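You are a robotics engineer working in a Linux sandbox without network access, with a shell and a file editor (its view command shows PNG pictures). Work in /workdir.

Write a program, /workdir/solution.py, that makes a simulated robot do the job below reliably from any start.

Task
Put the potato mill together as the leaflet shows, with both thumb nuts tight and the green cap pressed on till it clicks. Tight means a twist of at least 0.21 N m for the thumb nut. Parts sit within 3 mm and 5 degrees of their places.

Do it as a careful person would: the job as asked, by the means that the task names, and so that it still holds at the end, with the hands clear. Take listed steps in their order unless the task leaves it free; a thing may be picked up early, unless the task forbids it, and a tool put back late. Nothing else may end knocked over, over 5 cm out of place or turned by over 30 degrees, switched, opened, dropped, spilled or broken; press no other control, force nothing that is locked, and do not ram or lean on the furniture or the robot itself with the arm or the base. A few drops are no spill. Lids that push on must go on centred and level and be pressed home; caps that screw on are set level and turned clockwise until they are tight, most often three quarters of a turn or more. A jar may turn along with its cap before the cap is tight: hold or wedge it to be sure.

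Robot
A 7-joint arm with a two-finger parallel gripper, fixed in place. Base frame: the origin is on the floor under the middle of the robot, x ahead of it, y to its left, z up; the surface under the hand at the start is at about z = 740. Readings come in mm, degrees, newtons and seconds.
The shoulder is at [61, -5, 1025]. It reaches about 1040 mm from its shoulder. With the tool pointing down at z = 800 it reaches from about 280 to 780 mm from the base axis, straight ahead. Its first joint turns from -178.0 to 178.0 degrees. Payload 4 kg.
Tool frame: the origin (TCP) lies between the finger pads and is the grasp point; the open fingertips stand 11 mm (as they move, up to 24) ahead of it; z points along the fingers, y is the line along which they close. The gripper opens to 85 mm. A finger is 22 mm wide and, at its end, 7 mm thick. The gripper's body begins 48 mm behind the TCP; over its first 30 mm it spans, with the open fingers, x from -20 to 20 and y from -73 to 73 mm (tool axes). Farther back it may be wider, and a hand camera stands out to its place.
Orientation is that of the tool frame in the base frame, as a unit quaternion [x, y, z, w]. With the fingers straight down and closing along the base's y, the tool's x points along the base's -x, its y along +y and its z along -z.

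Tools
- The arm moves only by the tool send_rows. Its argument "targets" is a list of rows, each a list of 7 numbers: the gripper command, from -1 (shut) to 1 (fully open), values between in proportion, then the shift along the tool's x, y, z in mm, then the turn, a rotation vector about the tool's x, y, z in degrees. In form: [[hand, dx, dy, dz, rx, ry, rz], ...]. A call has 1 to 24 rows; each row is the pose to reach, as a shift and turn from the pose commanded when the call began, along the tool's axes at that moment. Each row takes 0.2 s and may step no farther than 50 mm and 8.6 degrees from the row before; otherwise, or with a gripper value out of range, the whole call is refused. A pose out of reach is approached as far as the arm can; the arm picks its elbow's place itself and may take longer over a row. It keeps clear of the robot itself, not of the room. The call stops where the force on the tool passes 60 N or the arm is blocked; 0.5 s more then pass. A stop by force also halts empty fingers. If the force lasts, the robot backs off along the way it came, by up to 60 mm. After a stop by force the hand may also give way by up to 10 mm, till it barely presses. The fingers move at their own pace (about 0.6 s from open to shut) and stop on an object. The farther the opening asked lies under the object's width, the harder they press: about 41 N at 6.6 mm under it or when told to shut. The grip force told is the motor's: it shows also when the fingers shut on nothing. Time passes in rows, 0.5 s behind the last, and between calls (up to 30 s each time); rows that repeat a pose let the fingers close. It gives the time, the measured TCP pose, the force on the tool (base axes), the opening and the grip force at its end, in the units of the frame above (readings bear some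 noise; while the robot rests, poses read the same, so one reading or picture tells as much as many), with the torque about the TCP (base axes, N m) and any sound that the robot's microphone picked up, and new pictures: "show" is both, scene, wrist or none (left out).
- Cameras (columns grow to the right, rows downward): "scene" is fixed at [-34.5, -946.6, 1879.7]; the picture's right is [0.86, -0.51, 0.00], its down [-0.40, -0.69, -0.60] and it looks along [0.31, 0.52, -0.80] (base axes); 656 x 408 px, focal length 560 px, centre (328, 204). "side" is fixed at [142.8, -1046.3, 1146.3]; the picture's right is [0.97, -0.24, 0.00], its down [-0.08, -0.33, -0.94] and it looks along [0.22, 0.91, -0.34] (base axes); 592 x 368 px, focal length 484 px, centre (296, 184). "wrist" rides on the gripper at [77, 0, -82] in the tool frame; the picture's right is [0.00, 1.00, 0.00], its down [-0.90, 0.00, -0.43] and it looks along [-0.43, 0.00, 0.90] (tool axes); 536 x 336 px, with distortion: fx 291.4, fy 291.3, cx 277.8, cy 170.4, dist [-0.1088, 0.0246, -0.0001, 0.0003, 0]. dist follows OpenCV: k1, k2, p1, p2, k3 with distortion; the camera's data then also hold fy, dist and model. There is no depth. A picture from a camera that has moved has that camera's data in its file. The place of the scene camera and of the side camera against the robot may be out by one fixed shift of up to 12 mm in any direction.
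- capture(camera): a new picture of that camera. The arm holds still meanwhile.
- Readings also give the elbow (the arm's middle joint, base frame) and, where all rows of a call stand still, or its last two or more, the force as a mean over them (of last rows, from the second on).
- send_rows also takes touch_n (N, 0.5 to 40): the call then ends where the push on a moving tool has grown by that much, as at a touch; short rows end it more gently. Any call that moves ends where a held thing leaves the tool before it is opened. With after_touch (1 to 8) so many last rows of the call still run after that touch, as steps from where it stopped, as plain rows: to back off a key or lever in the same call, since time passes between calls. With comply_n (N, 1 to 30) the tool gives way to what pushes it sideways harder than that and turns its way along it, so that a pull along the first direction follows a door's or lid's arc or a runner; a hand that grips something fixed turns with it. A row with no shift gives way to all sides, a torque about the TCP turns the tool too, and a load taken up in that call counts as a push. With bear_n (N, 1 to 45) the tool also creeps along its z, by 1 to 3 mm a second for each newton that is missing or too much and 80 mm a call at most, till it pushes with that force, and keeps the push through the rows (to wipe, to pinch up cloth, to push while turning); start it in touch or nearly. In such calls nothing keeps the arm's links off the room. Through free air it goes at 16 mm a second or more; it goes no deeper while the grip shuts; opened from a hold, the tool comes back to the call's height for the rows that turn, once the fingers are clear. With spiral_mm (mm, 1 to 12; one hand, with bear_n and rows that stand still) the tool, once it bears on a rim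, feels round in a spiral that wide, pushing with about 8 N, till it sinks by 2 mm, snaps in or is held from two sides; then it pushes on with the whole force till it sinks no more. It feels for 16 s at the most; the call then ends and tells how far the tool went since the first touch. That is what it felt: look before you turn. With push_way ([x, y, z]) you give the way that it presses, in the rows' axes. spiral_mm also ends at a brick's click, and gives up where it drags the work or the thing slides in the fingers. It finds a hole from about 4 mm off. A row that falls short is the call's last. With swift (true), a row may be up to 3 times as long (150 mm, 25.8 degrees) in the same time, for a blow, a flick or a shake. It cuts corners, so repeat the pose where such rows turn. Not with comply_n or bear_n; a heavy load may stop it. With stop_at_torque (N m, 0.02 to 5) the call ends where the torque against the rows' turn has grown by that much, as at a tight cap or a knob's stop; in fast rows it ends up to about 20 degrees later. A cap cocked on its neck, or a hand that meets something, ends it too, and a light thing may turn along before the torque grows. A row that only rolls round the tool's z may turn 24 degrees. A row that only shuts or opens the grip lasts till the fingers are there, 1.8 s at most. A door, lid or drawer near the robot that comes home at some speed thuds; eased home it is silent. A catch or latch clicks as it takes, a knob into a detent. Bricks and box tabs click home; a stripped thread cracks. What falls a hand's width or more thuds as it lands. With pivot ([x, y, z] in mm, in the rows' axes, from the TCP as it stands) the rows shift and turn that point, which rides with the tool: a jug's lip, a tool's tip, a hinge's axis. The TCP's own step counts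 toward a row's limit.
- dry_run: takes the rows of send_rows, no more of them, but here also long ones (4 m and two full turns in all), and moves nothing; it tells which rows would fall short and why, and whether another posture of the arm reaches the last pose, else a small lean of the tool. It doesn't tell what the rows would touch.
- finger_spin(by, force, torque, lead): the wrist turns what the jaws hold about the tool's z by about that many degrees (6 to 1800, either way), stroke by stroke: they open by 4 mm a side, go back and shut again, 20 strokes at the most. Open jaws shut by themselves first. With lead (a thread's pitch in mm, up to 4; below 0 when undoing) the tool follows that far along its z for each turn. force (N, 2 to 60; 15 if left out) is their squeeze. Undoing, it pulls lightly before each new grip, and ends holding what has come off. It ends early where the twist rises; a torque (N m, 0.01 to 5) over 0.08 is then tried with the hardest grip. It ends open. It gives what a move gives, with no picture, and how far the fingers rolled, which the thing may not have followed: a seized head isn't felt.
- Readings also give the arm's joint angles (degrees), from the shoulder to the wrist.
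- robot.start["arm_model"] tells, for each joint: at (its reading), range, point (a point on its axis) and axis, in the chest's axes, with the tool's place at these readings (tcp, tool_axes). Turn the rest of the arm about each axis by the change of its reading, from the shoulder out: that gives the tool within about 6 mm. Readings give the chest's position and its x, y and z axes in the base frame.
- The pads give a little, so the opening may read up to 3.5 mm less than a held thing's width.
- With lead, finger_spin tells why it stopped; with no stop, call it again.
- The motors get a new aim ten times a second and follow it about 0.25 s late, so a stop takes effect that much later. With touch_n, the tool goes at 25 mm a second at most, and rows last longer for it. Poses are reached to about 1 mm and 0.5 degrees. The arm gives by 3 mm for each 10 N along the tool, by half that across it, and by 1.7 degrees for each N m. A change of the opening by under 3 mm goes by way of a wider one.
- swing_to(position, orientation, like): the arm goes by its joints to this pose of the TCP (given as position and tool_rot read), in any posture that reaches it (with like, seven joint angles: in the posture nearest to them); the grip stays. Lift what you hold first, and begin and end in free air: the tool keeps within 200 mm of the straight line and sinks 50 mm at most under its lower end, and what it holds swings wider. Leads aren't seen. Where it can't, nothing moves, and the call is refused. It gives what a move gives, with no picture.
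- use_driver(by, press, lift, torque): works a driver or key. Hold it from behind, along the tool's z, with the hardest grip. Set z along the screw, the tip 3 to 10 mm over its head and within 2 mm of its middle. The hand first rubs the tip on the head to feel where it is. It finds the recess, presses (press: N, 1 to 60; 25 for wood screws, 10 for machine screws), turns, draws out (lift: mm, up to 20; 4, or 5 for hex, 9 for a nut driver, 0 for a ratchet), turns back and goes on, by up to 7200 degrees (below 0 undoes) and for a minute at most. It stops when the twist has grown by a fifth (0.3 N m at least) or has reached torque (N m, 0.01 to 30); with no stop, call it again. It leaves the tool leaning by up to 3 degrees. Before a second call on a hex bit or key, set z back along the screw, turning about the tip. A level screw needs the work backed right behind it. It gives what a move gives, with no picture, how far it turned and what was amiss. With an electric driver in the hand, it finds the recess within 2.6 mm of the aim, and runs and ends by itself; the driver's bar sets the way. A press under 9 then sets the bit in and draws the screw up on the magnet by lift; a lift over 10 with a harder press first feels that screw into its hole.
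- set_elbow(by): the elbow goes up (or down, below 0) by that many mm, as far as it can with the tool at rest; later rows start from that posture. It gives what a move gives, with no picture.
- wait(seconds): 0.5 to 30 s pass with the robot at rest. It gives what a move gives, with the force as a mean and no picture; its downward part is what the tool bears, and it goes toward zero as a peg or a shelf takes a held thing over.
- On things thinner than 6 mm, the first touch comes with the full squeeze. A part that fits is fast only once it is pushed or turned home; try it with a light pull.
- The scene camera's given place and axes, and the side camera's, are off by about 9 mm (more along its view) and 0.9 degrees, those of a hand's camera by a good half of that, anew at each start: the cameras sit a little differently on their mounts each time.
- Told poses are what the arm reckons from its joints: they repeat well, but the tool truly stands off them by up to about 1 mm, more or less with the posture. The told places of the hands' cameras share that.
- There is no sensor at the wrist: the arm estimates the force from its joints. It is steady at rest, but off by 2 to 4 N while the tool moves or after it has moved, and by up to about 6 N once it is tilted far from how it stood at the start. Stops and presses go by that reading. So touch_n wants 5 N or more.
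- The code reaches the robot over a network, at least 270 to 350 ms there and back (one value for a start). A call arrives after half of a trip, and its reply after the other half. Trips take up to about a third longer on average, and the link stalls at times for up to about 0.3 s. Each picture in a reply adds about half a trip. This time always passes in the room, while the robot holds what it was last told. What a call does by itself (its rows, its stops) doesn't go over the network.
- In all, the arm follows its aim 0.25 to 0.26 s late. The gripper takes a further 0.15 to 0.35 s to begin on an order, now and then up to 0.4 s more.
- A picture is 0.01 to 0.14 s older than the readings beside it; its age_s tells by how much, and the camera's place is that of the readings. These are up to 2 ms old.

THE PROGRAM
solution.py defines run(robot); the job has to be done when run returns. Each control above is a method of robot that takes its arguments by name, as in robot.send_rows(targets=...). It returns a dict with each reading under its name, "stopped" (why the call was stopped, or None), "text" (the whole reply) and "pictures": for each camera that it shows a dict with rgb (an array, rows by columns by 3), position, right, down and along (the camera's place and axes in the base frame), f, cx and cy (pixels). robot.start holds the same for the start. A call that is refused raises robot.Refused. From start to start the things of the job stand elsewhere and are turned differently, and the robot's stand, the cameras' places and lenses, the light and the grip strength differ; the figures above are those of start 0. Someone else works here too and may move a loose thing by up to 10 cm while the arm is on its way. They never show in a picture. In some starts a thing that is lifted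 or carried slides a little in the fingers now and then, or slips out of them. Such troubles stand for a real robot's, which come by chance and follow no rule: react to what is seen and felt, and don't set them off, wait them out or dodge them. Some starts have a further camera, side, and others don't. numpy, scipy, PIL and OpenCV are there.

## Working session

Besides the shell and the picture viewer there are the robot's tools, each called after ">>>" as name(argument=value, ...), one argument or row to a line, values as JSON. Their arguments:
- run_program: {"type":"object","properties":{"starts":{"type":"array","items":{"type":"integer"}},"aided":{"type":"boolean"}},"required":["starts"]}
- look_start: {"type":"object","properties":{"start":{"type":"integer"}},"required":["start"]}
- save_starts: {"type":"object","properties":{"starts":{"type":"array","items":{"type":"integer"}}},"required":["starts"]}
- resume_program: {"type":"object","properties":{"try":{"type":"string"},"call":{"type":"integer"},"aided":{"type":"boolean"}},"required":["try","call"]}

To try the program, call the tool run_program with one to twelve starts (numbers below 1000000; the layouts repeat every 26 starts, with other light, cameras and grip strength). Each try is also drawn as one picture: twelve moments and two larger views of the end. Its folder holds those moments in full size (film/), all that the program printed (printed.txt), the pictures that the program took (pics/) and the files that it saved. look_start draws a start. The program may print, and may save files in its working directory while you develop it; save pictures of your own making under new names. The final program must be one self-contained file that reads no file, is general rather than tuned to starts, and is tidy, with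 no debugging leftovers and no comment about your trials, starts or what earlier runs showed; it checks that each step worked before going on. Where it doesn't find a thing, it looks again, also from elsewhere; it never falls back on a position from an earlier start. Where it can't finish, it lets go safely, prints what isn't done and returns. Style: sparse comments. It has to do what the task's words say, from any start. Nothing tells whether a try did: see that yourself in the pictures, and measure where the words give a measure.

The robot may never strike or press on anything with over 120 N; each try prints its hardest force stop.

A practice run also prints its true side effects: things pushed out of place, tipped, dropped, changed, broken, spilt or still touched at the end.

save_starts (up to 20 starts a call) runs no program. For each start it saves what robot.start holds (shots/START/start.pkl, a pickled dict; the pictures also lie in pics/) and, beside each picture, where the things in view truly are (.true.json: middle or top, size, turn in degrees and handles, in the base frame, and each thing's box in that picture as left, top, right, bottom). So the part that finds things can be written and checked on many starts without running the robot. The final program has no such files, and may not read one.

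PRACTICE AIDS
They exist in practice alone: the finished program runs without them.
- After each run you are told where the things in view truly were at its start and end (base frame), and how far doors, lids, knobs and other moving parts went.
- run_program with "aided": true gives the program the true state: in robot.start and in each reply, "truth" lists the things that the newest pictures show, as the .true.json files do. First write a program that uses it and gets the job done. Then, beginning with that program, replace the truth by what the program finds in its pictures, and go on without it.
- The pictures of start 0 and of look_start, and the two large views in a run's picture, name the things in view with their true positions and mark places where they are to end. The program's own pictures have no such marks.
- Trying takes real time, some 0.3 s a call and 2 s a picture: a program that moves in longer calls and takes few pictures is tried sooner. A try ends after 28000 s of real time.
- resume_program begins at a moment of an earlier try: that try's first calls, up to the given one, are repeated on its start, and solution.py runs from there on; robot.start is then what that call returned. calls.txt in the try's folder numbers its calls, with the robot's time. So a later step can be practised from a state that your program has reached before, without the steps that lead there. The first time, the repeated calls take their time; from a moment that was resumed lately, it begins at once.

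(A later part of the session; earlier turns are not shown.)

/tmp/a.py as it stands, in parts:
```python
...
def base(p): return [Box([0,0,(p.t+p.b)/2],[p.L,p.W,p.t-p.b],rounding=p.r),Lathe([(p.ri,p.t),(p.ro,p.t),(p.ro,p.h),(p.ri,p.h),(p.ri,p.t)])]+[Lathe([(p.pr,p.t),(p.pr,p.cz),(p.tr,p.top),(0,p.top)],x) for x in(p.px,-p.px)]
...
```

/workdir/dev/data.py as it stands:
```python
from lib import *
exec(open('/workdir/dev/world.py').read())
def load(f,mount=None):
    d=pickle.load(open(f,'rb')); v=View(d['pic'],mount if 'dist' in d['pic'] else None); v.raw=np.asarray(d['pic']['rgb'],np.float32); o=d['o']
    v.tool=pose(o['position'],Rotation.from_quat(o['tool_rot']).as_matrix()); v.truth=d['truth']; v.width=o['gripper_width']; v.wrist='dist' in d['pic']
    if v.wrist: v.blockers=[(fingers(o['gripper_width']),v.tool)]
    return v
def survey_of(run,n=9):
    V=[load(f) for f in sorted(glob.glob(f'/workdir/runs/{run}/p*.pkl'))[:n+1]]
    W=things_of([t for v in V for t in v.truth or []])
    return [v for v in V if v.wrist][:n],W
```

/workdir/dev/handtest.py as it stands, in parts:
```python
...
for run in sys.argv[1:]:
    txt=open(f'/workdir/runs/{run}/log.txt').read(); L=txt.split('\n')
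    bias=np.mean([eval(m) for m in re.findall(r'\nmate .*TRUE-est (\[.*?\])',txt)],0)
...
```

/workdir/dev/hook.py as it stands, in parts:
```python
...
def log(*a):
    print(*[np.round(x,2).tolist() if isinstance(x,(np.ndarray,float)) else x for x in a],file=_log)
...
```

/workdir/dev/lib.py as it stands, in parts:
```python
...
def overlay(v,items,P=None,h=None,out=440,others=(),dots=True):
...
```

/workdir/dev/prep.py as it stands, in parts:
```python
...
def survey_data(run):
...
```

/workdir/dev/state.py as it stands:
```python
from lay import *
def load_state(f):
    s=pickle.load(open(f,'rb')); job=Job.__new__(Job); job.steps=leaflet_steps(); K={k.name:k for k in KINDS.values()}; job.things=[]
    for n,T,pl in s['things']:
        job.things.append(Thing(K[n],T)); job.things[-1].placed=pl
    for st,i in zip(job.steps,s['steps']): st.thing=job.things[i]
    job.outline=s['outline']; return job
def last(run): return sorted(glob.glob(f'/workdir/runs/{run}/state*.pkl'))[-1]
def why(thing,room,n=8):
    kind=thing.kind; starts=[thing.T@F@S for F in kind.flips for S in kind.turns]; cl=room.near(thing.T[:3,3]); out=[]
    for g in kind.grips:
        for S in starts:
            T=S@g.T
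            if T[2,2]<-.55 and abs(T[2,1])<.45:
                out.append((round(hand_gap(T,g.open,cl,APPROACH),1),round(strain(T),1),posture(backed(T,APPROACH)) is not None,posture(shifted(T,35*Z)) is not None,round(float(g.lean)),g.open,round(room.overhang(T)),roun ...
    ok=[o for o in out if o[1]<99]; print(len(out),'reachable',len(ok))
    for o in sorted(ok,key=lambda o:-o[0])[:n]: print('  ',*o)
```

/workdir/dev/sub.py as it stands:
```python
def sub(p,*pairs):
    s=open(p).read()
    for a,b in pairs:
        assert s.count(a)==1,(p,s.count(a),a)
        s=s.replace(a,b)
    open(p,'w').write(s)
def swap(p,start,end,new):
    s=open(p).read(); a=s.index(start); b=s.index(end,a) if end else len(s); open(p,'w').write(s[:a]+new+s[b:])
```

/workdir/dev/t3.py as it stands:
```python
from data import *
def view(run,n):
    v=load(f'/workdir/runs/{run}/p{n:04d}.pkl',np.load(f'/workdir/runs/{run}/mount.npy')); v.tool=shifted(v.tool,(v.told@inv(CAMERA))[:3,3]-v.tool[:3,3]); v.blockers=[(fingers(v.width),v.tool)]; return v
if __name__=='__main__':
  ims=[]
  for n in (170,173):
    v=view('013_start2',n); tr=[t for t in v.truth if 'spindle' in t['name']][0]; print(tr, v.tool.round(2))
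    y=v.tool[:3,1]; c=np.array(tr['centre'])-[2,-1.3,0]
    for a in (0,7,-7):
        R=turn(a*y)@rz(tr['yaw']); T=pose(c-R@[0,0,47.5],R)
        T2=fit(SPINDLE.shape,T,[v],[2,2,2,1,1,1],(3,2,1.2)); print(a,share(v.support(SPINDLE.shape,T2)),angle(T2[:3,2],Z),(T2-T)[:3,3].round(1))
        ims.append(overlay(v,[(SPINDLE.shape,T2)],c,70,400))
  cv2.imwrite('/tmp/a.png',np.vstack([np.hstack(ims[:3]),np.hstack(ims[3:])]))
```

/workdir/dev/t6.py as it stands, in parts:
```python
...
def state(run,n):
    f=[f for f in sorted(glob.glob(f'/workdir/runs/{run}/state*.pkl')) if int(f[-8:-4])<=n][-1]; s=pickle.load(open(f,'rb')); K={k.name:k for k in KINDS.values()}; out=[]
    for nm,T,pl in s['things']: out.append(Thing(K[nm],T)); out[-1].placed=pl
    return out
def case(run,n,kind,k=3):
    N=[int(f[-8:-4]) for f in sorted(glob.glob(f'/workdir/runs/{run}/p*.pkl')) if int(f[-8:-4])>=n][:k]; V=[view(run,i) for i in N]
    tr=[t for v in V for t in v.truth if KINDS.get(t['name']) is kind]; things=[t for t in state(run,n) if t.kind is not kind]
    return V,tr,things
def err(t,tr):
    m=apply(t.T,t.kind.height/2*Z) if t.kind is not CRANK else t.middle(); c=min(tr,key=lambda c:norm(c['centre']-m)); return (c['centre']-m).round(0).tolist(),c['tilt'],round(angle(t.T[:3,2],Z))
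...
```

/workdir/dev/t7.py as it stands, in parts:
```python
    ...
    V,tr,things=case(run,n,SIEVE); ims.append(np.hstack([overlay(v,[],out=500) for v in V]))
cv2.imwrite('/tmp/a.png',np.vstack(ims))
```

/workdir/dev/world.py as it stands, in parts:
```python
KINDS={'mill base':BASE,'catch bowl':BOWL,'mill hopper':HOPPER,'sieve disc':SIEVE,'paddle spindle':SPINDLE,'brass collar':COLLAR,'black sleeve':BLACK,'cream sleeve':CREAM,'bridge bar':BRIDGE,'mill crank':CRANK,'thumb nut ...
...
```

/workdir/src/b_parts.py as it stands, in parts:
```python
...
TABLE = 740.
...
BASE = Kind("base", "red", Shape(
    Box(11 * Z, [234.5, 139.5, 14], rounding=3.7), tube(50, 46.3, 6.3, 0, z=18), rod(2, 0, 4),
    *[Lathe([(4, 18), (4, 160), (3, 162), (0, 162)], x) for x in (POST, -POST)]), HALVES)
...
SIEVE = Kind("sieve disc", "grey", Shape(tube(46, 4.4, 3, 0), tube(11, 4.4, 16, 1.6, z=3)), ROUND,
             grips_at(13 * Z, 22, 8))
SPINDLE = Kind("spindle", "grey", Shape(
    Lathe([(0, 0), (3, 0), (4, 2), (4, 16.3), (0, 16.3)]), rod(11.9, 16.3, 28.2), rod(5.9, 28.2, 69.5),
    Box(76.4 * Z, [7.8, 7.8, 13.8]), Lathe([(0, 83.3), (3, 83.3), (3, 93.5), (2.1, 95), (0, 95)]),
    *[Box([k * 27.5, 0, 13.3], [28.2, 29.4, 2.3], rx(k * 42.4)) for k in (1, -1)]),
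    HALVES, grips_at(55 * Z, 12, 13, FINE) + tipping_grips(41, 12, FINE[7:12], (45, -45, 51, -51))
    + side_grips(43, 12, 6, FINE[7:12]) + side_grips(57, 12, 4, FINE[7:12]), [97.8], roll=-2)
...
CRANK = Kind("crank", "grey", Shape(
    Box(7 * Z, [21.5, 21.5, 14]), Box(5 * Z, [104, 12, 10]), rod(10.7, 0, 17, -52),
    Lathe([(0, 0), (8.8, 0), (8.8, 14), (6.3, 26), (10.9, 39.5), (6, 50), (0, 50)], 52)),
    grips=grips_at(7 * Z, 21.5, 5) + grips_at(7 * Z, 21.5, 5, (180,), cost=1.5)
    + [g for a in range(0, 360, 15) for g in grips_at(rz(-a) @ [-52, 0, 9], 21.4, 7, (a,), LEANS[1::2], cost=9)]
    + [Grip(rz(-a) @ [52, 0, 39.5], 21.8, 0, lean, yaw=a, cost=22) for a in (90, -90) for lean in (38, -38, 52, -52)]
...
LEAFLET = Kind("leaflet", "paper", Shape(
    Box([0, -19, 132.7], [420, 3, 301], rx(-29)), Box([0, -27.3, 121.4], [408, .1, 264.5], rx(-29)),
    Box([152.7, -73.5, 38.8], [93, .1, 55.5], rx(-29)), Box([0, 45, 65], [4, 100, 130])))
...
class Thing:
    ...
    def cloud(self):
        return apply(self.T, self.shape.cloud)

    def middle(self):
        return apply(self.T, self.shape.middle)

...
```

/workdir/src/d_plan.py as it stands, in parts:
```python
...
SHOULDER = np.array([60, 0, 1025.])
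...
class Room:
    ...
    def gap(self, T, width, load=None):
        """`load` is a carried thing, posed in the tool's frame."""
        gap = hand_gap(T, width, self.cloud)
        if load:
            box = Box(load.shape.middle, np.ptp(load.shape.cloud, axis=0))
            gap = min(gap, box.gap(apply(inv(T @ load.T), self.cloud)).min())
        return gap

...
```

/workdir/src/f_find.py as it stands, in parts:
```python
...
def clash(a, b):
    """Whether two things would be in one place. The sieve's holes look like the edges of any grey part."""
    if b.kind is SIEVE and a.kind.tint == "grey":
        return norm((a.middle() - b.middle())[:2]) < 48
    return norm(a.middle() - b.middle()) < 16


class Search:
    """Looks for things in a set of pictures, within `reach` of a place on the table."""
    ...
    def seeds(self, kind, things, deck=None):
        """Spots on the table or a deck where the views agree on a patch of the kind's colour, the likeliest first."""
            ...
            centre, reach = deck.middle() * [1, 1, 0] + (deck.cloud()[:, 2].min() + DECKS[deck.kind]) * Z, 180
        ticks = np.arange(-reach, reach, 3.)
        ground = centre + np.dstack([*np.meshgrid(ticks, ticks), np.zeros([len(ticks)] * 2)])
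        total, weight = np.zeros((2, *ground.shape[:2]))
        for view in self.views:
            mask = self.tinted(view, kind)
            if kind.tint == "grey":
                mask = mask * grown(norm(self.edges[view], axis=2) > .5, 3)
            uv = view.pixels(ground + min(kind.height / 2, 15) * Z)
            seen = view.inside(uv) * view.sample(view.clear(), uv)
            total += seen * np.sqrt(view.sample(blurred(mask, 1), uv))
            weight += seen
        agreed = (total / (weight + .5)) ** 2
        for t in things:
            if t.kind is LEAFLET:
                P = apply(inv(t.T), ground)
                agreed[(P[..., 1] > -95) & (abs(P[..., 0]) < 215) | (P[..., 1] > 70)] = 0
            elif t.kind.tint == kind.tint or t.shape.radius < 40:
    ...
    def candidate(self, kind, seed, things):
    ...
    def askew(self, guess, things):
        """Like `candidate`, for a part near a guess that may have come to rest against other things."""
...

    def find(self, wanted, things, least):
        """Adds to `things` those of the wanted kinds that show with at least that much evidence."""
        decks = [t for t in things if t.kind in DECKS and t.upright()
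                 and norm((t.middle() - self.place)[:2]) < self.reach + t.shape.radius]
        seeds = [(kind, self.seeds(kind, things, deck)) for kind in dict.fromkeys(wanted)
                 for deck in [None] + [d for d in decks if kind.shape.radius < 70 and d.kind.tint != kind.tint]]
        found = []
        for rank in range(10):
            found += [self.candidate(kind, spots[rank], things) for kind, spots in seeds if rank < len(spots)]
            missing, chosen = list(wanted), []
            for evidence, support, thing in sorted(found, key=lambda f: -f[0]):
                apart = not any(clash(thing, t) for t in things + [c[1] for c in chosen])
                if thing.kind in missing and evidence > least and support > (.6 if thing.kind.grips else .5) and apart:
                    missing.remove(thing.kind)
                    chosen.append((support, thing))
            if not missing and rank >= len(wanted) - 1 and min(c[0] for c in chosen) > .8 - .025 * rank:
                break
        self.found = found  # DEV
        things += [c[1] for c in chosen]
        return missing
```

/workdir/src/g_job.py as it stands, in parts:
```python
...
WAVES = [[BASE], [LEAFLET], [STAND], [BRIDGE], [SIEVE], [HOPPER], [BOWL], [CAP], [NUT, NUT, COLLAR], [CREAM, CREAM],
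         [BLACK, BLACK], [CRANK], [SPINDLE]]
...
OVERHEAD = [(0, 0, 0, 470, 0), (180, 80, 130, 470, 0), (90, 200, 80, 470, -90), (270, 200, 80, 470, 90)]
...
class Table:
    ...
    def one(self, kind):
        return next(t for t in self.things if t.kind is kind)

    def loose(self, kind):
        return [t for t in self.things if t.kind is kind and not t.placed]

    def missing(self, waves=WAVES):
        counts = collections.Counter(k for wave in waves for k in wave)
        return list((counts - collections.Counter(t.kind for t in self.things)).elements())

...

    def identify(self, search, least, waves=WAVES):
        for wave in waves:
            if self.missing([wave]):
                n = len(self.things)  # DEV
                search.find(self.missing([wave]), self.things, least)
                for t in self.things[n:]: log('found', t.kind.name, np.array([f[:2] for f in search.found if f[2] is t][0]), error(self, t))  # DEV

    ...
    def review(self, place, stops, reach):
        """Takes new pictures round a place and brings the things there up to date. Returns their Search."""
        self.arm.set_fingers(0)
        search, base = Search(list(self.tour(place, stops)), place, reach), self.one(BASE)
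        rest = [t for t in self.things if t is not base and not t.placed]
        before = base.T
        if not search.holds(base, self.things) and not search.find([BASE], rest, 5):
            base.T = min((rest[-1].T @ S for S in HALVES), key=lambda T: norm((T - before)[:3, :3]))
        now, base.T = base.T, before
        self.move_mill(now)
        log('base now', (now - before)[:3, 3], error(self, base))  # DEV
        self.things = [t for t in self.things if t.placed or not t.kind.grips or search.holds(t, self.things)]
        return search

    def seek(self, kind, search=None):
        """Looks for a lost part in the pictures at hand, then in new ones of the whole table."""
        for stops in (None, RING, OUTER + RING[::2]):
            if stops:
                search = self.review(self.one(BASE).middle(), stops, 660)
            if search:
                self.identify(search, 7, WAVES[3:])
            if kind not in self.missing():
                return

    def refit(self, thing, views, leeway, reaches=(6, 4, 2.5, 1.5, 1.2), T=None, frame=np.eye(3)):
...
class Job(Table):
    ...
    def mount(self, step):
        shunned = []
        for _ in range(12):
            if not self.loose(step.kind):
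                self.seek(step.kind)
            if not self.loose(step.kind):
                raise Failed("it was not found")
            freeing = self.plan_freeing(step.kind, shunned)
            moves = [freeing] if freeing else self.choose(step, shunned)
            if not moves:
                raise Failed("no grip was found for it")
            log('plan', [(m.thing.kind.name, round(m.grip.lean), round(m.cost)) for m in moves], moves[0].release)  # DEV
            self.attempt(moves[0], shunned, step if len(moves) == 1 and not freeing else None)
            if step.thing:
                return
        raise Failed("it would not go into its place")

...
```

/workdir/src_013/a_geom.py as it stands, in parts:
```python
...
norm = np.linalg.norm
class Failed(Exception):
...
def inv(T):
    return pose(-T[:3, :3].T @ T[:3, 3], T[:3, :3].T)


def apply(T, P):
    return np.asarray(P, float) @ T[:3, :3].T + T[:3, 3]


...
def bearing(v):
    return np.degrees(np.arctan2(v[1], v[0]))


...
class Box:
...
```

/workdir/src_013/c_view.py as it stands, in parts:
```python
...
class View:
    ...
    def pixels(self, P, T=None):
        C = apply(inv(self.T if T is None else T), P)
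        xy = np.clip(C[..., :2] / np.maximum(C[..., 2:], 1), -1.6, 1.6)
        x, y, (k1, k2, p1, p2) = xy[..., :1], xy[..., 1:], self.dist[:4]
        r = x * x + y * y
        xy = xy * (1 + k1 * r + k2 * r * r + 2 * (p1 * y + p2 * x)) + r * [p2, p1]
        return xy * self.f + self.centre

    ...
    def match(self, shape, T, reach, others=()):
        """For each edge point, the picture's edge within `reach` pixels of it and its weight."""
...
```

```bash
cd /workdir && cat > /tmp/e.py <<'EOF'
import sys; sys.path.insert(0,'dev')
from sub import *
sub('src/f_find.py',
('''    def find(self, wanted, things, least):
        """Adds to `things` those of the wanted kinds that show with at least that much evidence."""
''','''    def find(self, wanted, things, least, fallen=False):
        """Adds to `things` those of the wanted kinds that show with at least that much evidence."""
'''),
('''            found += [self.candidate(kind, spots[rank], things) for kind, spots in seeds if rank < len(spots)]
''','''            fresh = [self.candidate(kind, spots[rank], things) for kind, spots in seeds if rank < len(spots)]
            found += fresh + [self.askew(f[2], things) for f in fresh if fallen and rank < 4 and .25 < f[1] < .8]
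'''))
sub('src/g_job.py',
('''    def identify(self, search, least, waves=WAVES):
''','''    def identify(self, search, least, waves=WAVES, fallen=False):
'''),
('''self.things, least)
                for t in''','''self.things, least, fallen)
                for t in'''),
('''            if search:
                self.identify(search, 7, WAVES[3:])
            if kind not in self.missing():
                return
''','''            known = list(self.things)
            if search:
                self.identify(search, 7, WAVES[3:], fallen=True)
            for thing in [t for t in self.things if t not in known]:
                self.inspect(thing)
            if kind not in self.missing():
                return

    def inspect(self, thing):
        """Finds a part anew in close pictures, taken from the side that the mill leaves open."""
        place = thing.middle()
        away = bearing(place - self.one(BASE).middle()) - bearing(place - SHOULDER)
        self.things = [t for t in self.things if t is not thing]
        search = self.review(place, [(away + a, 0, 150, 320, 0) for a in (-75, 0, 75)] + OVERHEAD[:1], 70)
        self.identify(search, 7, [wave for wave in WAVES if thing.kind in wave], fallen=True)
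'''),
('''            if not moves:
                raise Failed("no grip was found for it")
''','''            if not moves and doubted:
                raise Failed("no grip was found for it")
            if not moves:
                shunned, doubted = [], True
                for thing in self.loose(step.kind):
                    self.inspect(thing)
                continue
'''),
('''        shunned = []
        for _ in range(12):''','''        shunned, doubted = [], False
        for _ in range(12):'''))
EOF
python /tmp/e.py; export OMP_NUM_THREADS=1 OPENBLAS_NUM_THREADS=1; grep -n "TROUBLE" runs/01[23]_*/log.txt | cut -c1-120
```

```text
runs/012_start12/log.txt:86:TROUBLE it slipped out of the fingers
runs/012_start13/log.txt:75:TROUBLE it slipped out of the fingers
runs/012_start16/log.txt:354:TROUBLE it slipped out of the fingers
runs/012_start18/log.txt:79:TROUBLE it is not where it was
runs/012_start18/log.txt:178:TROUBLE it does not show in its place
runs/012_start23/log.txt:152:TROUBLE it does not show in the fingers
runs/012_start23/log.txt:440:TROUBLE it slipped out of the fingers
runs/013_start10/log.txt:121:TROUBLE it is not where it was
runs/013_start12/log.txt:115:TROUBLE it slipped out of the fingers
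runs/013_start12/log.txt:165:TROUBLE it is not where it was
runs/013_start15/log.txt:122:TROUBLE it slipped out of the fingers
runs/013_start17/log.txt:69:TROUBLE it has slid too far in the fingers
runs/013_start17/log.txt:131:TROUBLE it does not go on
runs/013_start17/log.txt:203:TROUBLE it does not go on
runs/013_start17/log.txt:271:TROUBLE it does not go on
runs/013_start17/log.txt:339:TROUBLE it does not go on
runs/013_start17/log.txt:409:TROUBLE it does not go on
runs/013_start17/log.txt:449:TROUBLE its place is not where it was
runs/013_start17/log.txt:490:TROUBLE its place is not where it was
runs/013_start2/log.txt:281:TROUBLE it does not go on
runs/013_start2/log.txt:421:TROUBLE it slipped out of the fingers
runs/013_start2/log.txt:445:TROUBLE it slipped out of the fingers
runs/013_start20/log.txt:144:TROUBLE it is not where it was
runs/013_start4/log.txt:182:TROUBLE the grip missed it
runs/013_start4/log.txt:274:TROUBLE it slipped out of the fingers
runs/013_start4/log.txt:329:TROUBLE it slipped out of the fingers
runs/013_start4/log.txt:357:TROUBLE it slipped out of the fingers
runs/013_start4/log.txt:444:TROUBLE its place is not where it was
runs/013_start4/log.txt:503:TROUBLE its place is not where it was
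runs/013_start4/log.txt:543:TROUBLE its place is not where it was
runs/013_start4/log.txt:579:TROUBLE its place is not where it was
runs/013_start4/log.txt:614:TROUBLE its place is not where it was
runs/013_start7/log.txt:52:TROUBLE it slipped out of the fingers
runs/013_start7/log.txt:172:TROUBLE it slipped out of the fingers
runs/013_start7/log.txt:360:TROUBLE it slipped out of the fingers
runs/013_start7/log.txt:413:TROUBLE the fingers met something
runs/013_start7/log.txt:471:TROUBLE it slipped out of the fingers
runs/013_start8/log.txt:188:TROUBLE it slipped out of the fingers
runs/013_start8/log.txt:228:TROUBLE it is not where it was
runs/013_start8/log.txt:246:TROUBLE it is not where it was
runs/013_start8/log.txt:271:TROUBLE the fingers met something
runs/013_start8/log.txt:286:TROUBLE a pose is out of reach
runs/013_start8/log.txt:299:TROUBLE a pose is out of reach
runs/013_start8/log.txt:322:TROUBLE the fingers met something
```

```bash
cd /workdir && cat > dev/t8.py <<'EOF'
from t6 import *
import re
def reviews(run):
    L=open(f'/workdir/runs/{run}/log.txt').read().split('\n'); out=[]
    for i,l in enumerate(L):
        if l.startswith('base now'):
            ns=[int(re.match(r'  #(\d+)',x).group(1)) for x in L[max(0,i-12):i] if 'capture' in x][-3:]
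            out.append(ns)
    return out
for run in sys.argv[1:]:
  for ns in reviews(run)[:2]:
    if len(ns)<3: continue
    V=[view(run,n) for n in ns]; st=state(run,ns[0]); tr=[t for v in V for t in v.truth]
    A=sum(np.eye(3)-np.outer(v.T[:3,2],v.T[:3,2]) for v in V); place=np.linalg.solve(A,sum((np.eye(3)-np.outer(v.T[:3,2],v.T[:3,2]))@v.T[:3,3] for v in V))
    S=Search(V,place,260); print(run,ns,place.round())
    for kind in dict.fromkeys(t.kind for t in st if t.kind.grips and not t.placed):
        gone=[t for t in st if t.kind is kind and not t.placed][0]; things=[t for t in st if t is not gone]; n=len(things); t0=time.time()
        S.find([kind],things,7,True); c=[t for t in tr if KINDS.get(t['name']) is kind]
        if len(things)>n:
            f=[f for f in S.found if f[2] is things[-1]][0]; e=err(things[-1],c) if c else None
            bad=e is None or norm(e[0])>4
            if bad or f[1]<.75: print('   ','PHANTOM' if bad else '',kind.name,np.round(f[:2],2),e,things[-1].middle().round(),round(time.time()-t0))
        elif norm((gone.middle()-place)[:2])<240: print('    missed',kind.name,gone.middle().round(),round(time.time()-t0))
    sys.stdout.flush()
EOF
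export OMP_NUM_THREADS=1 OPENBLAS_NUM_THREADS=1; cd dev; (timeout 560 python t8.py 013_start10 013_start12 013_start15 013_start17 > /tmp/o1.txt 2>&1 & timeout 560 python t8.py 013_start20 013_start4 013_start7 013_start8 > /tmp/o2.txt 2>&1; wait); cat /tmp/o1.txt /tmp/o2.txt
```

```text
013_start10 [92, 94, 96] [ 55. 675. 741.]
    PHANTOM cream sleeve [15.74  0.62] ([194.0, -235.0, 6.0], 0, 41) [240. 701. 770.] 3
    PHANTOM crank [38.1   0.65] ([335.0, -264.0, 0.0], 0, 0) [172. 681. 765.] 27
013_start12 [77, 79, 81] [368. 167. 739.]
    missed bridge [286. -51. 746.] 0
     bowl [57.07  0.73] ([2.0, 0.0, 0.0], 0, 0) [383. 160. 766.] 1
013_start12 [107, 112, 114] [544. 252. 750.]
     hopper [76.22  0.64] ([1.0, 1.0, 0.0], 0, 0) [469. 299. 766.] 5
013_start15 [82, 84, 86] [246. 526. 740.]
    missed bridge [159. 357. 746.] 0
    missed cap [ 33. 525. 749.] 0
    PHANTOM crank [27.89  0.72] ([425.0, -299.0, 14.0], 0, 90) [129. 733. 751.] 20
013_start15 [99, 101, 103] [ 198.  552. 1801.]
    missed cap [ 33. 525. 749.] 0
    PHANTOM crank [27.6   0.75] ([267.0, -300.0, 14.0], 0, 90) [287. 734. 751.] 28
    PHANTOM spindle [8.47 0.61] ([463.0, 11.0, 0.0], 0, 0) [ 44. 730. 788.] 33
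013_start17 [44, 46, 48] [228. 526. 740.]
    missed bridge [ 60. 467. 746.] 5
     cap [13.21  0.74] ([-1.0, 1.0, 0.0], 0, 0) [ -1. 688. 749.] 1
     black sleeve [29.48  0.74] ([-1.0, 0.0, 1.0], 4, 4) [237. 533. 791.] 7
    PHANTOM spindle [8.2 0.6] ([-51.0, -377.0, 0.0], 0, 0) [267. 771. 788.] 36
013_start17 [93, 95, 97] [238. 523. 739.]
    missed bridge [ 60. 467. 746.] 3
    missed black sleeve [435. 506. 770.] 9
    missed spindle [217. 394. 788.] 44
013_start4 [125, 127, 129] [397. 120. 735.]
    PHANTOM spindle [67.95  0.76] ([-146.0, 198.0, 12.0], 0, 0) [440.  28. 788.] 17
013_start4 [188, 190, 192] [353. 381. 741.]
     bridge [19.72  0.74] ([1.0, -1.0, 0.0], 0, 0) [261. 257. 746.] 0
    PHANTOM crank [26.54  0.63] ([217.0, -241.0, 3.0], 0, 63) [604. 417. 762.] 38
013_start7 [33, 35, 37] [695. 127. 741.]
     sieve disc [8.72 0.69] ([-1.0, 0.0, -0.0], 0, 0) [570. 111. 750.] 1
     spindle [55.57  0.74] ([-2.0, -1.0, 0.0], 0, 0) [733. 344. 788.] 24
013_start7 [117, 119, 121] [391. 540. 739.]
013_start8 [128, 130, 132] [186. 542. 740.]
    missed bridge [148. 374. 746.] 0
    missed cap [  1. 395. 749.] 0
    PHANTOM spindle [7.59 0.7 ] ([-53.0, -375.0, -38.0], 94, 0) [308. 748. 788.] 29
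013_start8 [149, 151, 153] [ 177.  537. 1798.]
     bridge [55.88  0.74] ([2.0, -0.0, 0.0], 0, 0) [148. 373. 746.] 1
```

```bash
cd /workdir/dev && export OMP_NUM_THREADS=1 OPENBLAS_NUM_THREADS=1; cat > t9.py <<'EOF'
from t6 import *
ims=[]
for run,ns,kind in (('013_start10',[92,94,96],CRANK),('013_start15',[82,84,86],CRANK),('013_start4',[125,127,129],SPINDLE),('013_start4',[188,190,192],CRANK)):
    V=[view(run,n) for n in ns]; st=state(run,ns[0])
    A=sum(np.eye(3)-np.outer(v.T[:3,2],v.T[:3,2]) for v in V); place=np.linalg.solve(A,sum((np.eye(3)-np.outer(v.T[:3,2],v.T[:3,2]))@v.T[:3,3] for v in V))
    S=Search(V,place,260); things=[t for t in st if t.kind is not kind]; S.find([kind],things,7,True); t=things[-1]
    ims.append(np.hstack([overlay(v,[(t.shape,t.T)],t.middle(),90,300) for v in V]))
cv2.imwrite('/tmp/a.png',np.vstack(ims))
EOF
python t9.py
```

```text
(no output)
```

View /tmp/a.png

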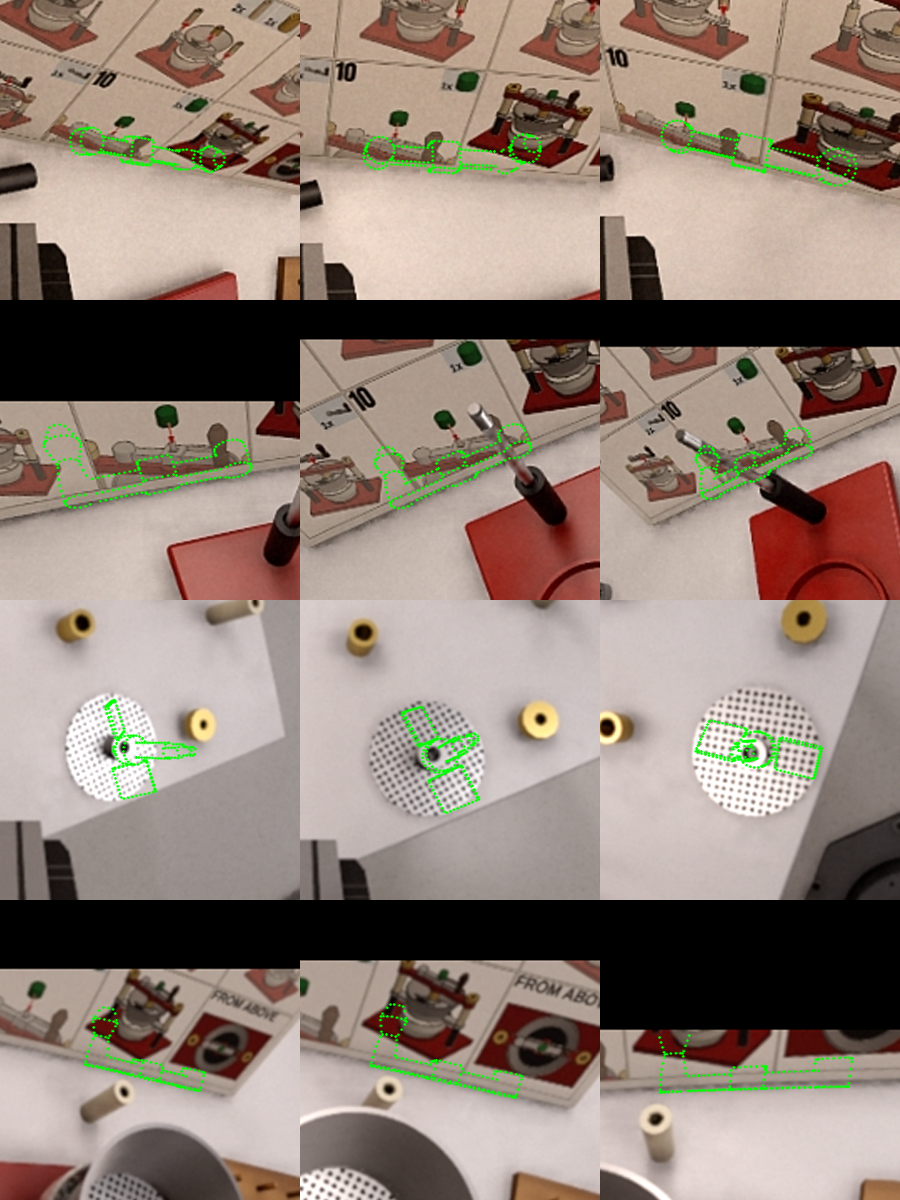

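```bash
cd /workdir && cat > /tmp/e.py <<'EOF'
import sys; sys.path.insert(0,'dev')
from sub import *
sub('src/f_find.py',
('''    if b.kind is SIEVE and a.kind.tint == "grey":
''','''    if b.kind is LEAFLET:
        return b.shape.solids[0].gap(apply(inv(b.T), a.cloud())).min() < 4 or apply(inv(b.T), a.middle())[1] > 0
    if b.kind is SIEVE and a.kind.tint == "grey":
'''))
EOF
python /tmp/e.py; cd dev; export OMP_NUM_THREADS=1 OPENBLAS_NUM_THREADS=1; cat lay.py; cat > t10.py <<'EOF'
from state import *
for f in sorted(glob.glob('/workdir/runs/01[23]_*')):
    fs=sorted(glob.glob(f+'/state*.pkl'))
    if not fs: continue
    j=load_state(fs[0]); b=j.one(LEAFLET)
    r=sorted((round(b.shape.solids[0].gap(apply(inv(b.T),a.cloud())).min()),a.kind.name) for a in j.things if a is not b)[:2]
    r2=sorted((apply(inv(b.T),a.middle()).round().tolist()[1::-1],a.kind.name) for a in j.things if a is not b)[-1:]
    print(f[-11:],r,r2)
EOF
python t10.py
```

```text
import sys,time; sys.path.insert(0,'dev')
from lib import *
from s2 import truth
exec(open('/workdir/dev/world.py').read())
def log(*a): pass
def layout(s):
    T=truth(s)+(truth(s+26) if s<14 else [])
    for f in sorted(glob.glob(f'/workdir/runs/008_start{s}/p*.pkl')+glob.glob(f'/workdir/runs/012_start{s}/p00[0-2]*.pkl')): T+=pickle.load(open(f,'rb'))['truth'] or []
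    W=things_of(T); base=[t for t in W if t.kind is BASE][0]
    if not any(t.kind is LEAFLET for t in W):
        ahead=s in (0,2,4,7,11,12); d=X if ahead else Y
        m=max((t.cloud()@d).max() for t in W if abs((t.middle()-base.middle())@np.cross(Z,d))<240)
        p=base.T[:3,3]+(m+12+96-base.T[:3,3]@d)*d; W.append(Thing(LEAFLET,pose(p,rz(-90*ahead))))
    return W
def topmap(W,c,h=200,out=400,extra=()):
    im=np.full((out,out,3),255,np.uint8); s=out/2/h
    col={'red':(0,0,220),'green':(0,160,0),'brass':(0,170,220),'cream':(120,200,230),'wood':(60,110,160),'black':(0,0,0),'grey':(140,140,140),'paper':(230,180,120)}
    def dot(P,cc):
        for p in P: cv2.circle(im,(int(out/2+s*(p[0]-c[0])),int(out/2-s*(p[1]-c[1]))),1,cc,-1)
    dot(TRUNK,(255,0,255))
    for t in sorted(W,key=lambda t:-t.shape.radius): dot(t.cloud(),col[t.kind.tint])
    for P in extra: dot(P,(255,0,0))
    d=unit((SHOULDER-c)[:2]); cv2.arrowedLine(im,(out//2+int(150*d[0]),out//2-int(150*d[1])),(out//2+int(190*d[0]),out//2-int(190*d[1])),(255,0,255),2)
    return im
012_start12 [(28, 'base'), (50, 'spindle')] [([-69.0, 353.0], 'crank')]
012_start13 [(27, 'spindle'), (43, 'black sleeve')] [([-133.0, 173.0], 'spindle')]
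012_start16 [(32, 'black sleeve'), (58, 'parts stand')] [([-105.0, -294.0], 'cap')]
012_start18 [(14, 'black sleeve'), (43, 'spindle')] [([-24.0, 279.0], 'spindle')]
012_start20 [(72, 'base'), (74, 'spindle')] [([-64.0, 429.0], 'black sleeve')]
012_start23 [(36, 'hopper'), (55, 'black sleeve')] [([-27.0, 301.0], 'spindle')]Traceback (most recent call last):
  File "/workdir/dev/t10.py", line 5, in <module>
    j=load_state(fs[0]); b=j.one(LEAFLET)
                           ~~~~~^^^^^^^^^
  File "src", line 1122, in one
StopIteration
```

```bash
cd /workdir && cat > /tmp/e.py <<'EOF'
import sys; sys.path.insert(0,'dev')
from sub import *
sub('src/f_find.py',
('''        return b.shape.solids[0].gap(apply(inv(b.T), a.cloud())).min() < 4 or apply(inv(b.T), a.middle())[1] > 0
''','''        return Box([0, 40, 0], [420, 260, 600]).gap(apply(inv(b.T), a.cloud()) - np.outer(a.cloud()[:, 2] - TABLE, .55 * Y)).min() < 5
'''))
EOF
grep -H "^mount\|found leaflet" runs/01[23]_*/log.txt | cut -c6-190
```

```text
012_start12/log.txt:found leaflet [103.42, 0.71] TRUE-est [-0.2, -0.1, 0.5] c [759, -95, 873] yaw -90.0/-90 tilt 0/0.0
012_start12/log.txt:mount [-4.88, 0.81, -1.22] [-0.01, 0.15, 0.42] []
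012_start13/log.txt:found leaflet [64.65, 0.68] TRUE-est [-2.0, -1.9, 0.5] c [151, 841, 873] yaw 0.0/-1 tilt 0/0.0
012_start13/log.txt:mount [5.56, -4.24, 12.54] [0.13, -0.01, 0.09] []
012_start16/log.txt:found leaflet [104.57, 0.75] TRUE-est [-1.2, -1.0, 0.5] c [176, 797, 873] yaw -2.0/-2 tilt 0/0.0
012_start16/log.txt:mount [0.74, -0.5, -9.19] [-0.69, 0.21, 0.55] []
012_start18/log.txt:found leaflet [112.22, 0.75] TRUE-est [0.1, -1.3, 0.5] c [156, 747, 873] yaw -1.0/-2 tilt 0/0.0
012_start18/log.txt:mount [1.49, 2.62, 4.6] [-0.42, -0.32, -0.44] []
012_start20/log.txt:found leaflet [94.92, 0.72] TRUE-est [-1.3, -3.4, 0.5] c [203, 801, 873] yaw 2.0/2 tilt 0/0.0
012_start20/log.txt:mount [3.49, -1.12, 3.09] [-0.14, -0.23, -0.21] []
012_start23/log.txt:found leaflet [126.31, 0.8] TRUE-est [-0.8, -2.1, 0.5] c [95, 759, 873] yaw 0.0/0 tilt 0/0.0
012_start23/log.txt:mount [3.19, -2.61, 5.59] [0.32, 0.28, -0.45] []
013_start10/log.txt:mount [-0.03, -4.07, -1.98] [-0.17, -0.12, 0.81] ['leaflet']
013_start12/log.txt:found leaflet [105.51, 0.72] TRUE-est [-0.1, -0.1, 0.5] c [759, -95, 873] yaw -90.0/-90 tilt 0/0.0
013_start12/log.txt:mount [-4.83, 0.89, -1.2] [-0.0, 0.14, 0.42] []
013_start14/log.txt:found leaflet [63.03, 0.64] TRUE-est [-1.4, -1.7, 0.5] c [119, 812, 873] yaw 2.0/1 tilt 0/0.0
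013_start14/log.txt:mount [-0.45, 0.09, 5.96] [0.37, 0.17, -0.02] []
013_start15/log.txt:found leaflet [115.42, 0.78] TRUE-est [-0.7, -4.8, 0.5] c [195, 801, 873] yaw -1.0/-1 tilt 0/0.0
013_start15/log.txt:mount [2.44, 4.49, 1.37] [0.1, -0.51, -0.11] []
013_start17/log.txt:found leaflet [100.67, 0.71] TRUE-est [0.1, -1.0, 0.5] c [152, 865, 873] yaw 1.0/1 tilt 0/0.0
013_start17/log.txt:mount [-2.54, 1.23, 3.9] [-0.29, 0.29, -0.29] []
013_start2/log.txt:mount [1.62, 6.23, -0.37] [0.76, 0.32, 0.31] ['leaflet']
013_start20/log.txt:found leaflet [90.48, 0.7] TRUE-est [-1.2, -3.4, 0.5] c [203, 801, 873] yaw 2.0/2 tilt 0/0.0
013_start20/log.txt:mount [3.47, -1.18, 3.11] [-0.14, -0.23, -0.2] []
013_start23/log.txt:found leaflet [127.69, 0.8] TRUE-est [-0.9, -2.1, 0.5] c [95, 759, 873] yaw 0.0/0 tilt 0/0.0
013_start23/log.txt:mount [3.25, -2.62, 5.57] [0.32, 0.28, -0.44] ['spindle']
013_start24/log.txt:found leaflet [110.05, 0.77] TRUE-est [2.7, -1.1, 0.5] c [74, 762, 873] yaw 1.0/1 tilt 0/0.0
013_start24/log.txt:mount [0.39, 3.08, -9.81] [0.45, 0.2, 0.18] []
013_start4/log.txt:found leaflet [116.69, 0.75] TRUE-est [-0.6, -3.5, 0.5] c [598, 532, 873] yaw -42.0/-42 tilt 0/0.0
013_start4/log.txt:mount [-3.1, -4.91, -7.63] [-0.16, 0.07, -0.07] []
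013_start7/log.txt:found leaflet [91.16, 0.7] TRUE-est [-2.6, -3.1, 0.5] c [745, 540, 873] yaw -45.0/-45 tilt 0/0.0
013_start7/log.txt:mount [3.7, -2.91, -0.99] [0.23, 0.18, -0.05] []
013_start8/log.txt:found leaflet [130.75, 0.8] TRUE-est [2.7, -2.9, 0.5] c [214, 803, 873] yaw 1.0/1 tilt 0/0.0
013_start8/log.txt:mount [1.55, 3.51, -6.22] [0.02, 0.81, -0.25] []
```

```bash
cd /workdir/dev && export OMP_NUM_THREADS=1 OPENBLAS_NUM_THREADS=1; cat > t9.py <<'EOF'
from t6 import *
ims=[]
for run in ('013_start10','013_start2'):
    N=[int(f[-8:-4]) for f in sorted(glob.glob(f'/workdir/runs/{run}/p*.pkl'))][:9]; V=[view(run,n) for n in N]
    st=state(run,70); base=[t for t in st if t.kind is BASE][0]
    tr=[t for v in V for t in v.truth if t['name']=='leaflet']; print(run,base.middle().round(),tr[:1])
    S=Search(V,base.middle(),620); th=[base]; print(S.seeds(LEAFLET,th)[:10,:2].round().tolist()); S.find([LEAFLET],th,10)
    for e,s,t in S.found: print(round(e),round(s,2),t.T[:2,3].round(),round(bearing(t.T[:3,0])))
    ims+= [overlay(v,[],None,None,240) for v in V]+[np.zeros((150,240,3),np.uint8)]
cv2.imwrite('/tmp/a.png',np.vstack([np.hstack(ims[i:i+5]) for i in range(0,20,5)]))
EOF
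python t9.py
```

```text
013_start10 [192. 481. 821.] [{'name': 'leaflet', 'centre': [183.0, 729.0, 873.0], 'size': [420.0, 193.0, 265.0], 'yaw': 2.0, 'tilt': 0, 'foot_top_z': [740.0, 1005.0]}]
[[264.0, 898.0], [309.0, 61.0], [-177.0, 286.0]]
-37 0.34 [288. 735.] 4
-99 0.13 [257. 129.] -90
-48 0.23 [-196.  193.] 68
013_start2 [563. 458. 821.] [{'name': 'leaflet', 'centre': [809.0, 455.0, 873.0], 'size': [420.0, 193.0, 265.0], 'yaw': -90.0, 'tilt': 0, 'foot_top_z': [740.0, 1005.0]}]
[[980.0, 398.0], [143.0, 470.0], [377.0, 875.0]]
-42 0.32 [1131.  390.] -91
-139 0.08 [315. 268.] -11
-46 0.27 [ 575. 1027.] 0
```

View /tmp/a.png

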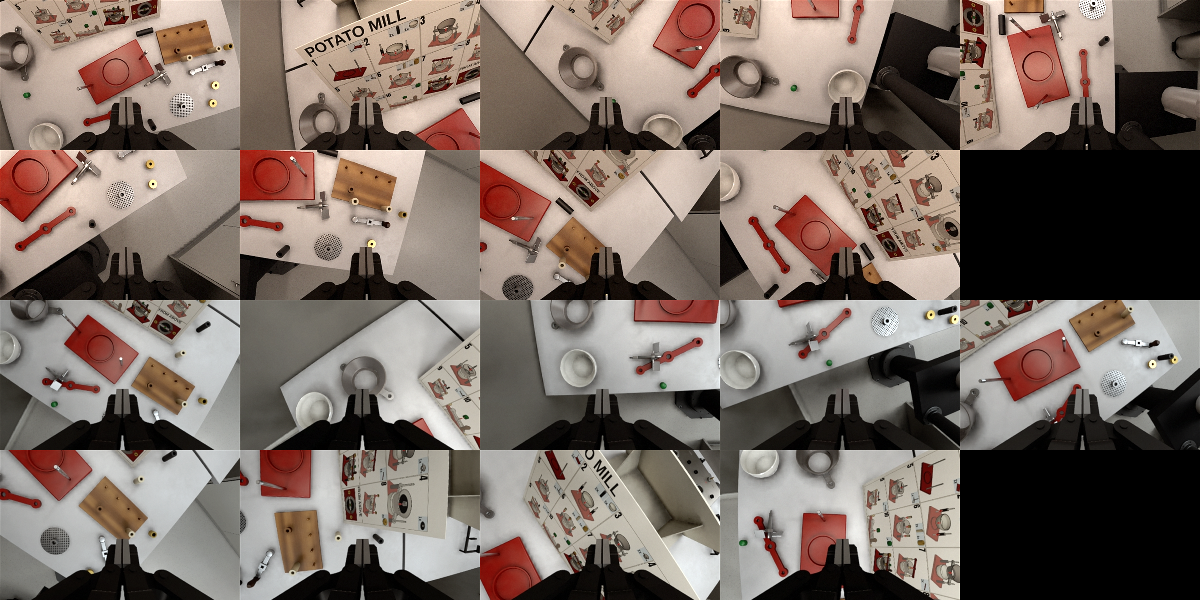

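```bash
cd /workdir && cat dev/prep.py && cat > /tmp/e.py <<'EOF'
import sys; sys.path.insert(0,'dev')
from sub import *
sub('src/f_find.py',
('''        return b.shape.solids[0].gap(apply(inv(b.T), a.cloud())).min() < 4 or apply(inv(b.T), a.middle())[1] > 0
''','''        x, y, z = apply(inv(b.T), a.cloud()).T
        return ((abs(x) < 210) & (y > .55 * z - 97)).any()
'''),
('''            uv = view.pixels(ground + min(kind.height / 2, 15) * Z)
''','''            uv = view.pixels(ground + (120 if kind is LEAFLET else min(kind.height / 2, 15)) * Z)
'''))
EOF
python /tmp/e.py; cd dev;  export OMP_NUM_THREADS=1 OPENBLAS_NUM_THREADS=1; cat > t10.py <<'EOF'
from prep import *
for run in sys.argv[1:]:
    run=run.split('/')[-1]
    V,W,m=survey_data(run); base=[t for t in W if t.kind is BASE][0]; L=[t for t in W if t.kind is LEAFLET][0]
    S=Search(V,base.middle(),620); th=[base]; sd=S.seeds(LEAFLET,th); S.find([LEAFLET],th,10)
    print(run,round(norm((L.T-base.T)[:2,3])),(sd[:3,:2]-L.T[:2,3]).round().tolist(),[(round(e),round(s,2),round(norm((t.T-L.T)[:2,3]))) for e,s,t in S.found][:3],len(th),flush=True)
EOF
(timeout 560 python t10.py ../runs/008_* > /tmp/o1.txt 2>&1 & timeout 560 python t10.py ../runs/01[23]_* > /tmp/o2.txt 2>&1; wait); cat /tmp/o1.txt /tmp/o2.txt
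```

```text
# calibrated survey data cached for offline perception tests
from data import *
def survey_data(run):
    V,W=survey_of(run); import os
    f=f'/workdir/runs/{run}/cal.pkl'
    if not os.path.exists(f):
        base=[t for t in W if t.kind is BASE]
        m=calibrate(V,base,np.eye(4),(12,8,5,3,2))
        m=calibrate(V,[t for t in W if t.kind is not LEAFLET and t.T[2,2]>.9],m,(3,2,1.5,1.2))
        pickle.dump((m,[t.T for t in W]),open(f,'wb'))
    m,Ts=pickle.load(open(f,'rb'))
    for v in V: v.T=v.told@m
    for t,T in zip(W,Ts): t.T=T
    return V,W,m
008_start0 269 [[149.0, -3.0], [-688.0, -84.0]] [(118, np.float64(0.74), 3), (-11, np.float64(0.36), 858)] 2
008_start1 283 [[-16.0, 141.0], [-484.0, -261.0], [-484.0, 141.0]] [(126, np.float64(0.75), 2), (-72, np.float64(0.21), 603), (-23, np.float64(0.24), 610)] 2
008_start10 248 [[23.0, 170.0], [149.0, -667.0]] [(125, np.float64(0.78), 1), (-50, np.float64(0.17), 613)] 2
008_start11 304 [[115.0, -14.0]] [(142, np.float64(0.78), 2)] 2
008_start2 246 [[171.0, -38.0], [-666.0, 4.0]] [(-35, np.float64(0.35), 263), (-39, np.float64(0.18), 787)] 1
008_start3 257 [[15.0, 161.0], [-288.0, -460.0]] [(114, np.float64(0.76), 2), (-56, np.float64(0.17), 611)] 2
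008_start4 270 [[-1.0, 28.0]] [(112, np.float64(0.71), 3)] 2
008_start5 256 [[-19.0, 84.0], [-478.0, -330.0]] [(89, np.float64(0.71), 2), (-89, np.float64(0.19), 603)] 2
008_start6 292 [[2.0, 125.0]] [(139, np.float64(0.79), 1)] 2
008_start7 272 [[3.0, 27.0], [-555.0, 225.0], [-324.0, -612.0]] [(95, np.float64(0.71), 3), (-68, np.float64(0.23), 598), (-68, np.float64(0.15), 737)] 2
008_start8 261 [[-26.0, 72.0], [-455.0, -390.0], [148.0, -678.0]] [(141, np.float64(0.78), 2), (-59, np.float64(0.23), 641)] 2
008_start9 266 [[-13.0, 151.0], [-427.0, -395.0], [224.0, -686.0]] [(96, np.float64(0.72), 2), (-70, np.float64(0.22), 578), (-26, np.float64(0.17), 842)] 2
012_start12 247 [[174.0, -52.0], [-663.0, -178.0]] [(94, np.float64(0.69), 1), (-78, np.float64(0.16), 641)] 2
012_start13 262 [[-52.0, 160.0], [161.0, -677.0], [-262.0, -677.0]] [(61, np.float64(0.67), 3), (-19, np.float64(0.15), 856), (6, np.float64(0.53), 837)] 2
012_start16 262 [[15.0, 162.0]] [(97, np.float64(0.74), 1)] 2
012_start18 280 [[1.0, 87.0]] [(113, np.float64(0.75), 0)] 2
012_start20 248 [[14.0, 97.0], [110.0, -668.0]] [(89, np.float64(0.7), 3), (-24, np.float64(0.3), 791)] 2
012_start23 262 [[-16.0, 158.0], [209.0, -679.0], [-229.0, -679.0]] [(124, np.float64(0.79), 2), (-13, np.float64(0.26), 868)] 2
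013_start10 248 [[23.0, 127.0], [107.0, -668.0]] [(127, np.float64(0.8), 1), (-101, np.float64(0.13), 605)] 2
013_start12 247 [[174.0, -52.0], [-663.0, -175.0]] [(97, np.float64(0.7), 1), (-75, np.float64(0.17), 640)] 2
013_start14 214 [[-8.0, 86.0]] [(70, np.float64(0.67), 1)] 2
013_start15 254 [[12.0, 85.0], [63.0, -674.0]] [(116, np.float64(0.78), 4), (2, np.float64(0.46), 796)] 2
013_start17 212 [[25.0, 44.0], [109.0, -631.0]] [(80, np.float64(0.65), 1), (14, np.float64(0.66), 741)] 2
013_start2 245 [[172.0, -32.0], [-665.0, -14.0]] [(-33, np.float64(0.34), 326), (-148, np.float64(0.1), 550)] 1
013_start20 248 [[14.0, 98.0], [110.0, -667.0]] [(91, np.float64(0.7), 3), (-26, np.float64(0.29), 788)] 2
013_start23 262 [[-19.0, 158.0], [209.0, -679.0], [-229.0, -679.0]] [(118, np.float64(0.78), 2), (-16, np.float64(0.33), 852)] 2
013_start24 259 [[37.0, 160.0], [217.0, -677.0]] [(109, np.float64(0.76), 3), (-11, np.float64(0.26), 912)] 2
013_start4 270 [[5.0, 3.0], [-505.0, -162.0]] [(115, np.float64(0.75), 3), (-107, np.float64(0.11), 576)] 2
013_start7 272 [[9.0, 6.0], [-540.0, 225.0], [-327.0, -612.0]] [(85, np.float64(0.68), 3), (-56, np.float64(0.21), 613), (13, np.float64(0.58), 877)] 2
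013_start8 261 [[24.0, 159.0], [69.0, -678.0], [-456.0, -357.0]] [(126, np.float64(0.77), 3), (23, np.float64(0.85), 791), (-1, np.float64(0.43), 653)] 2
```

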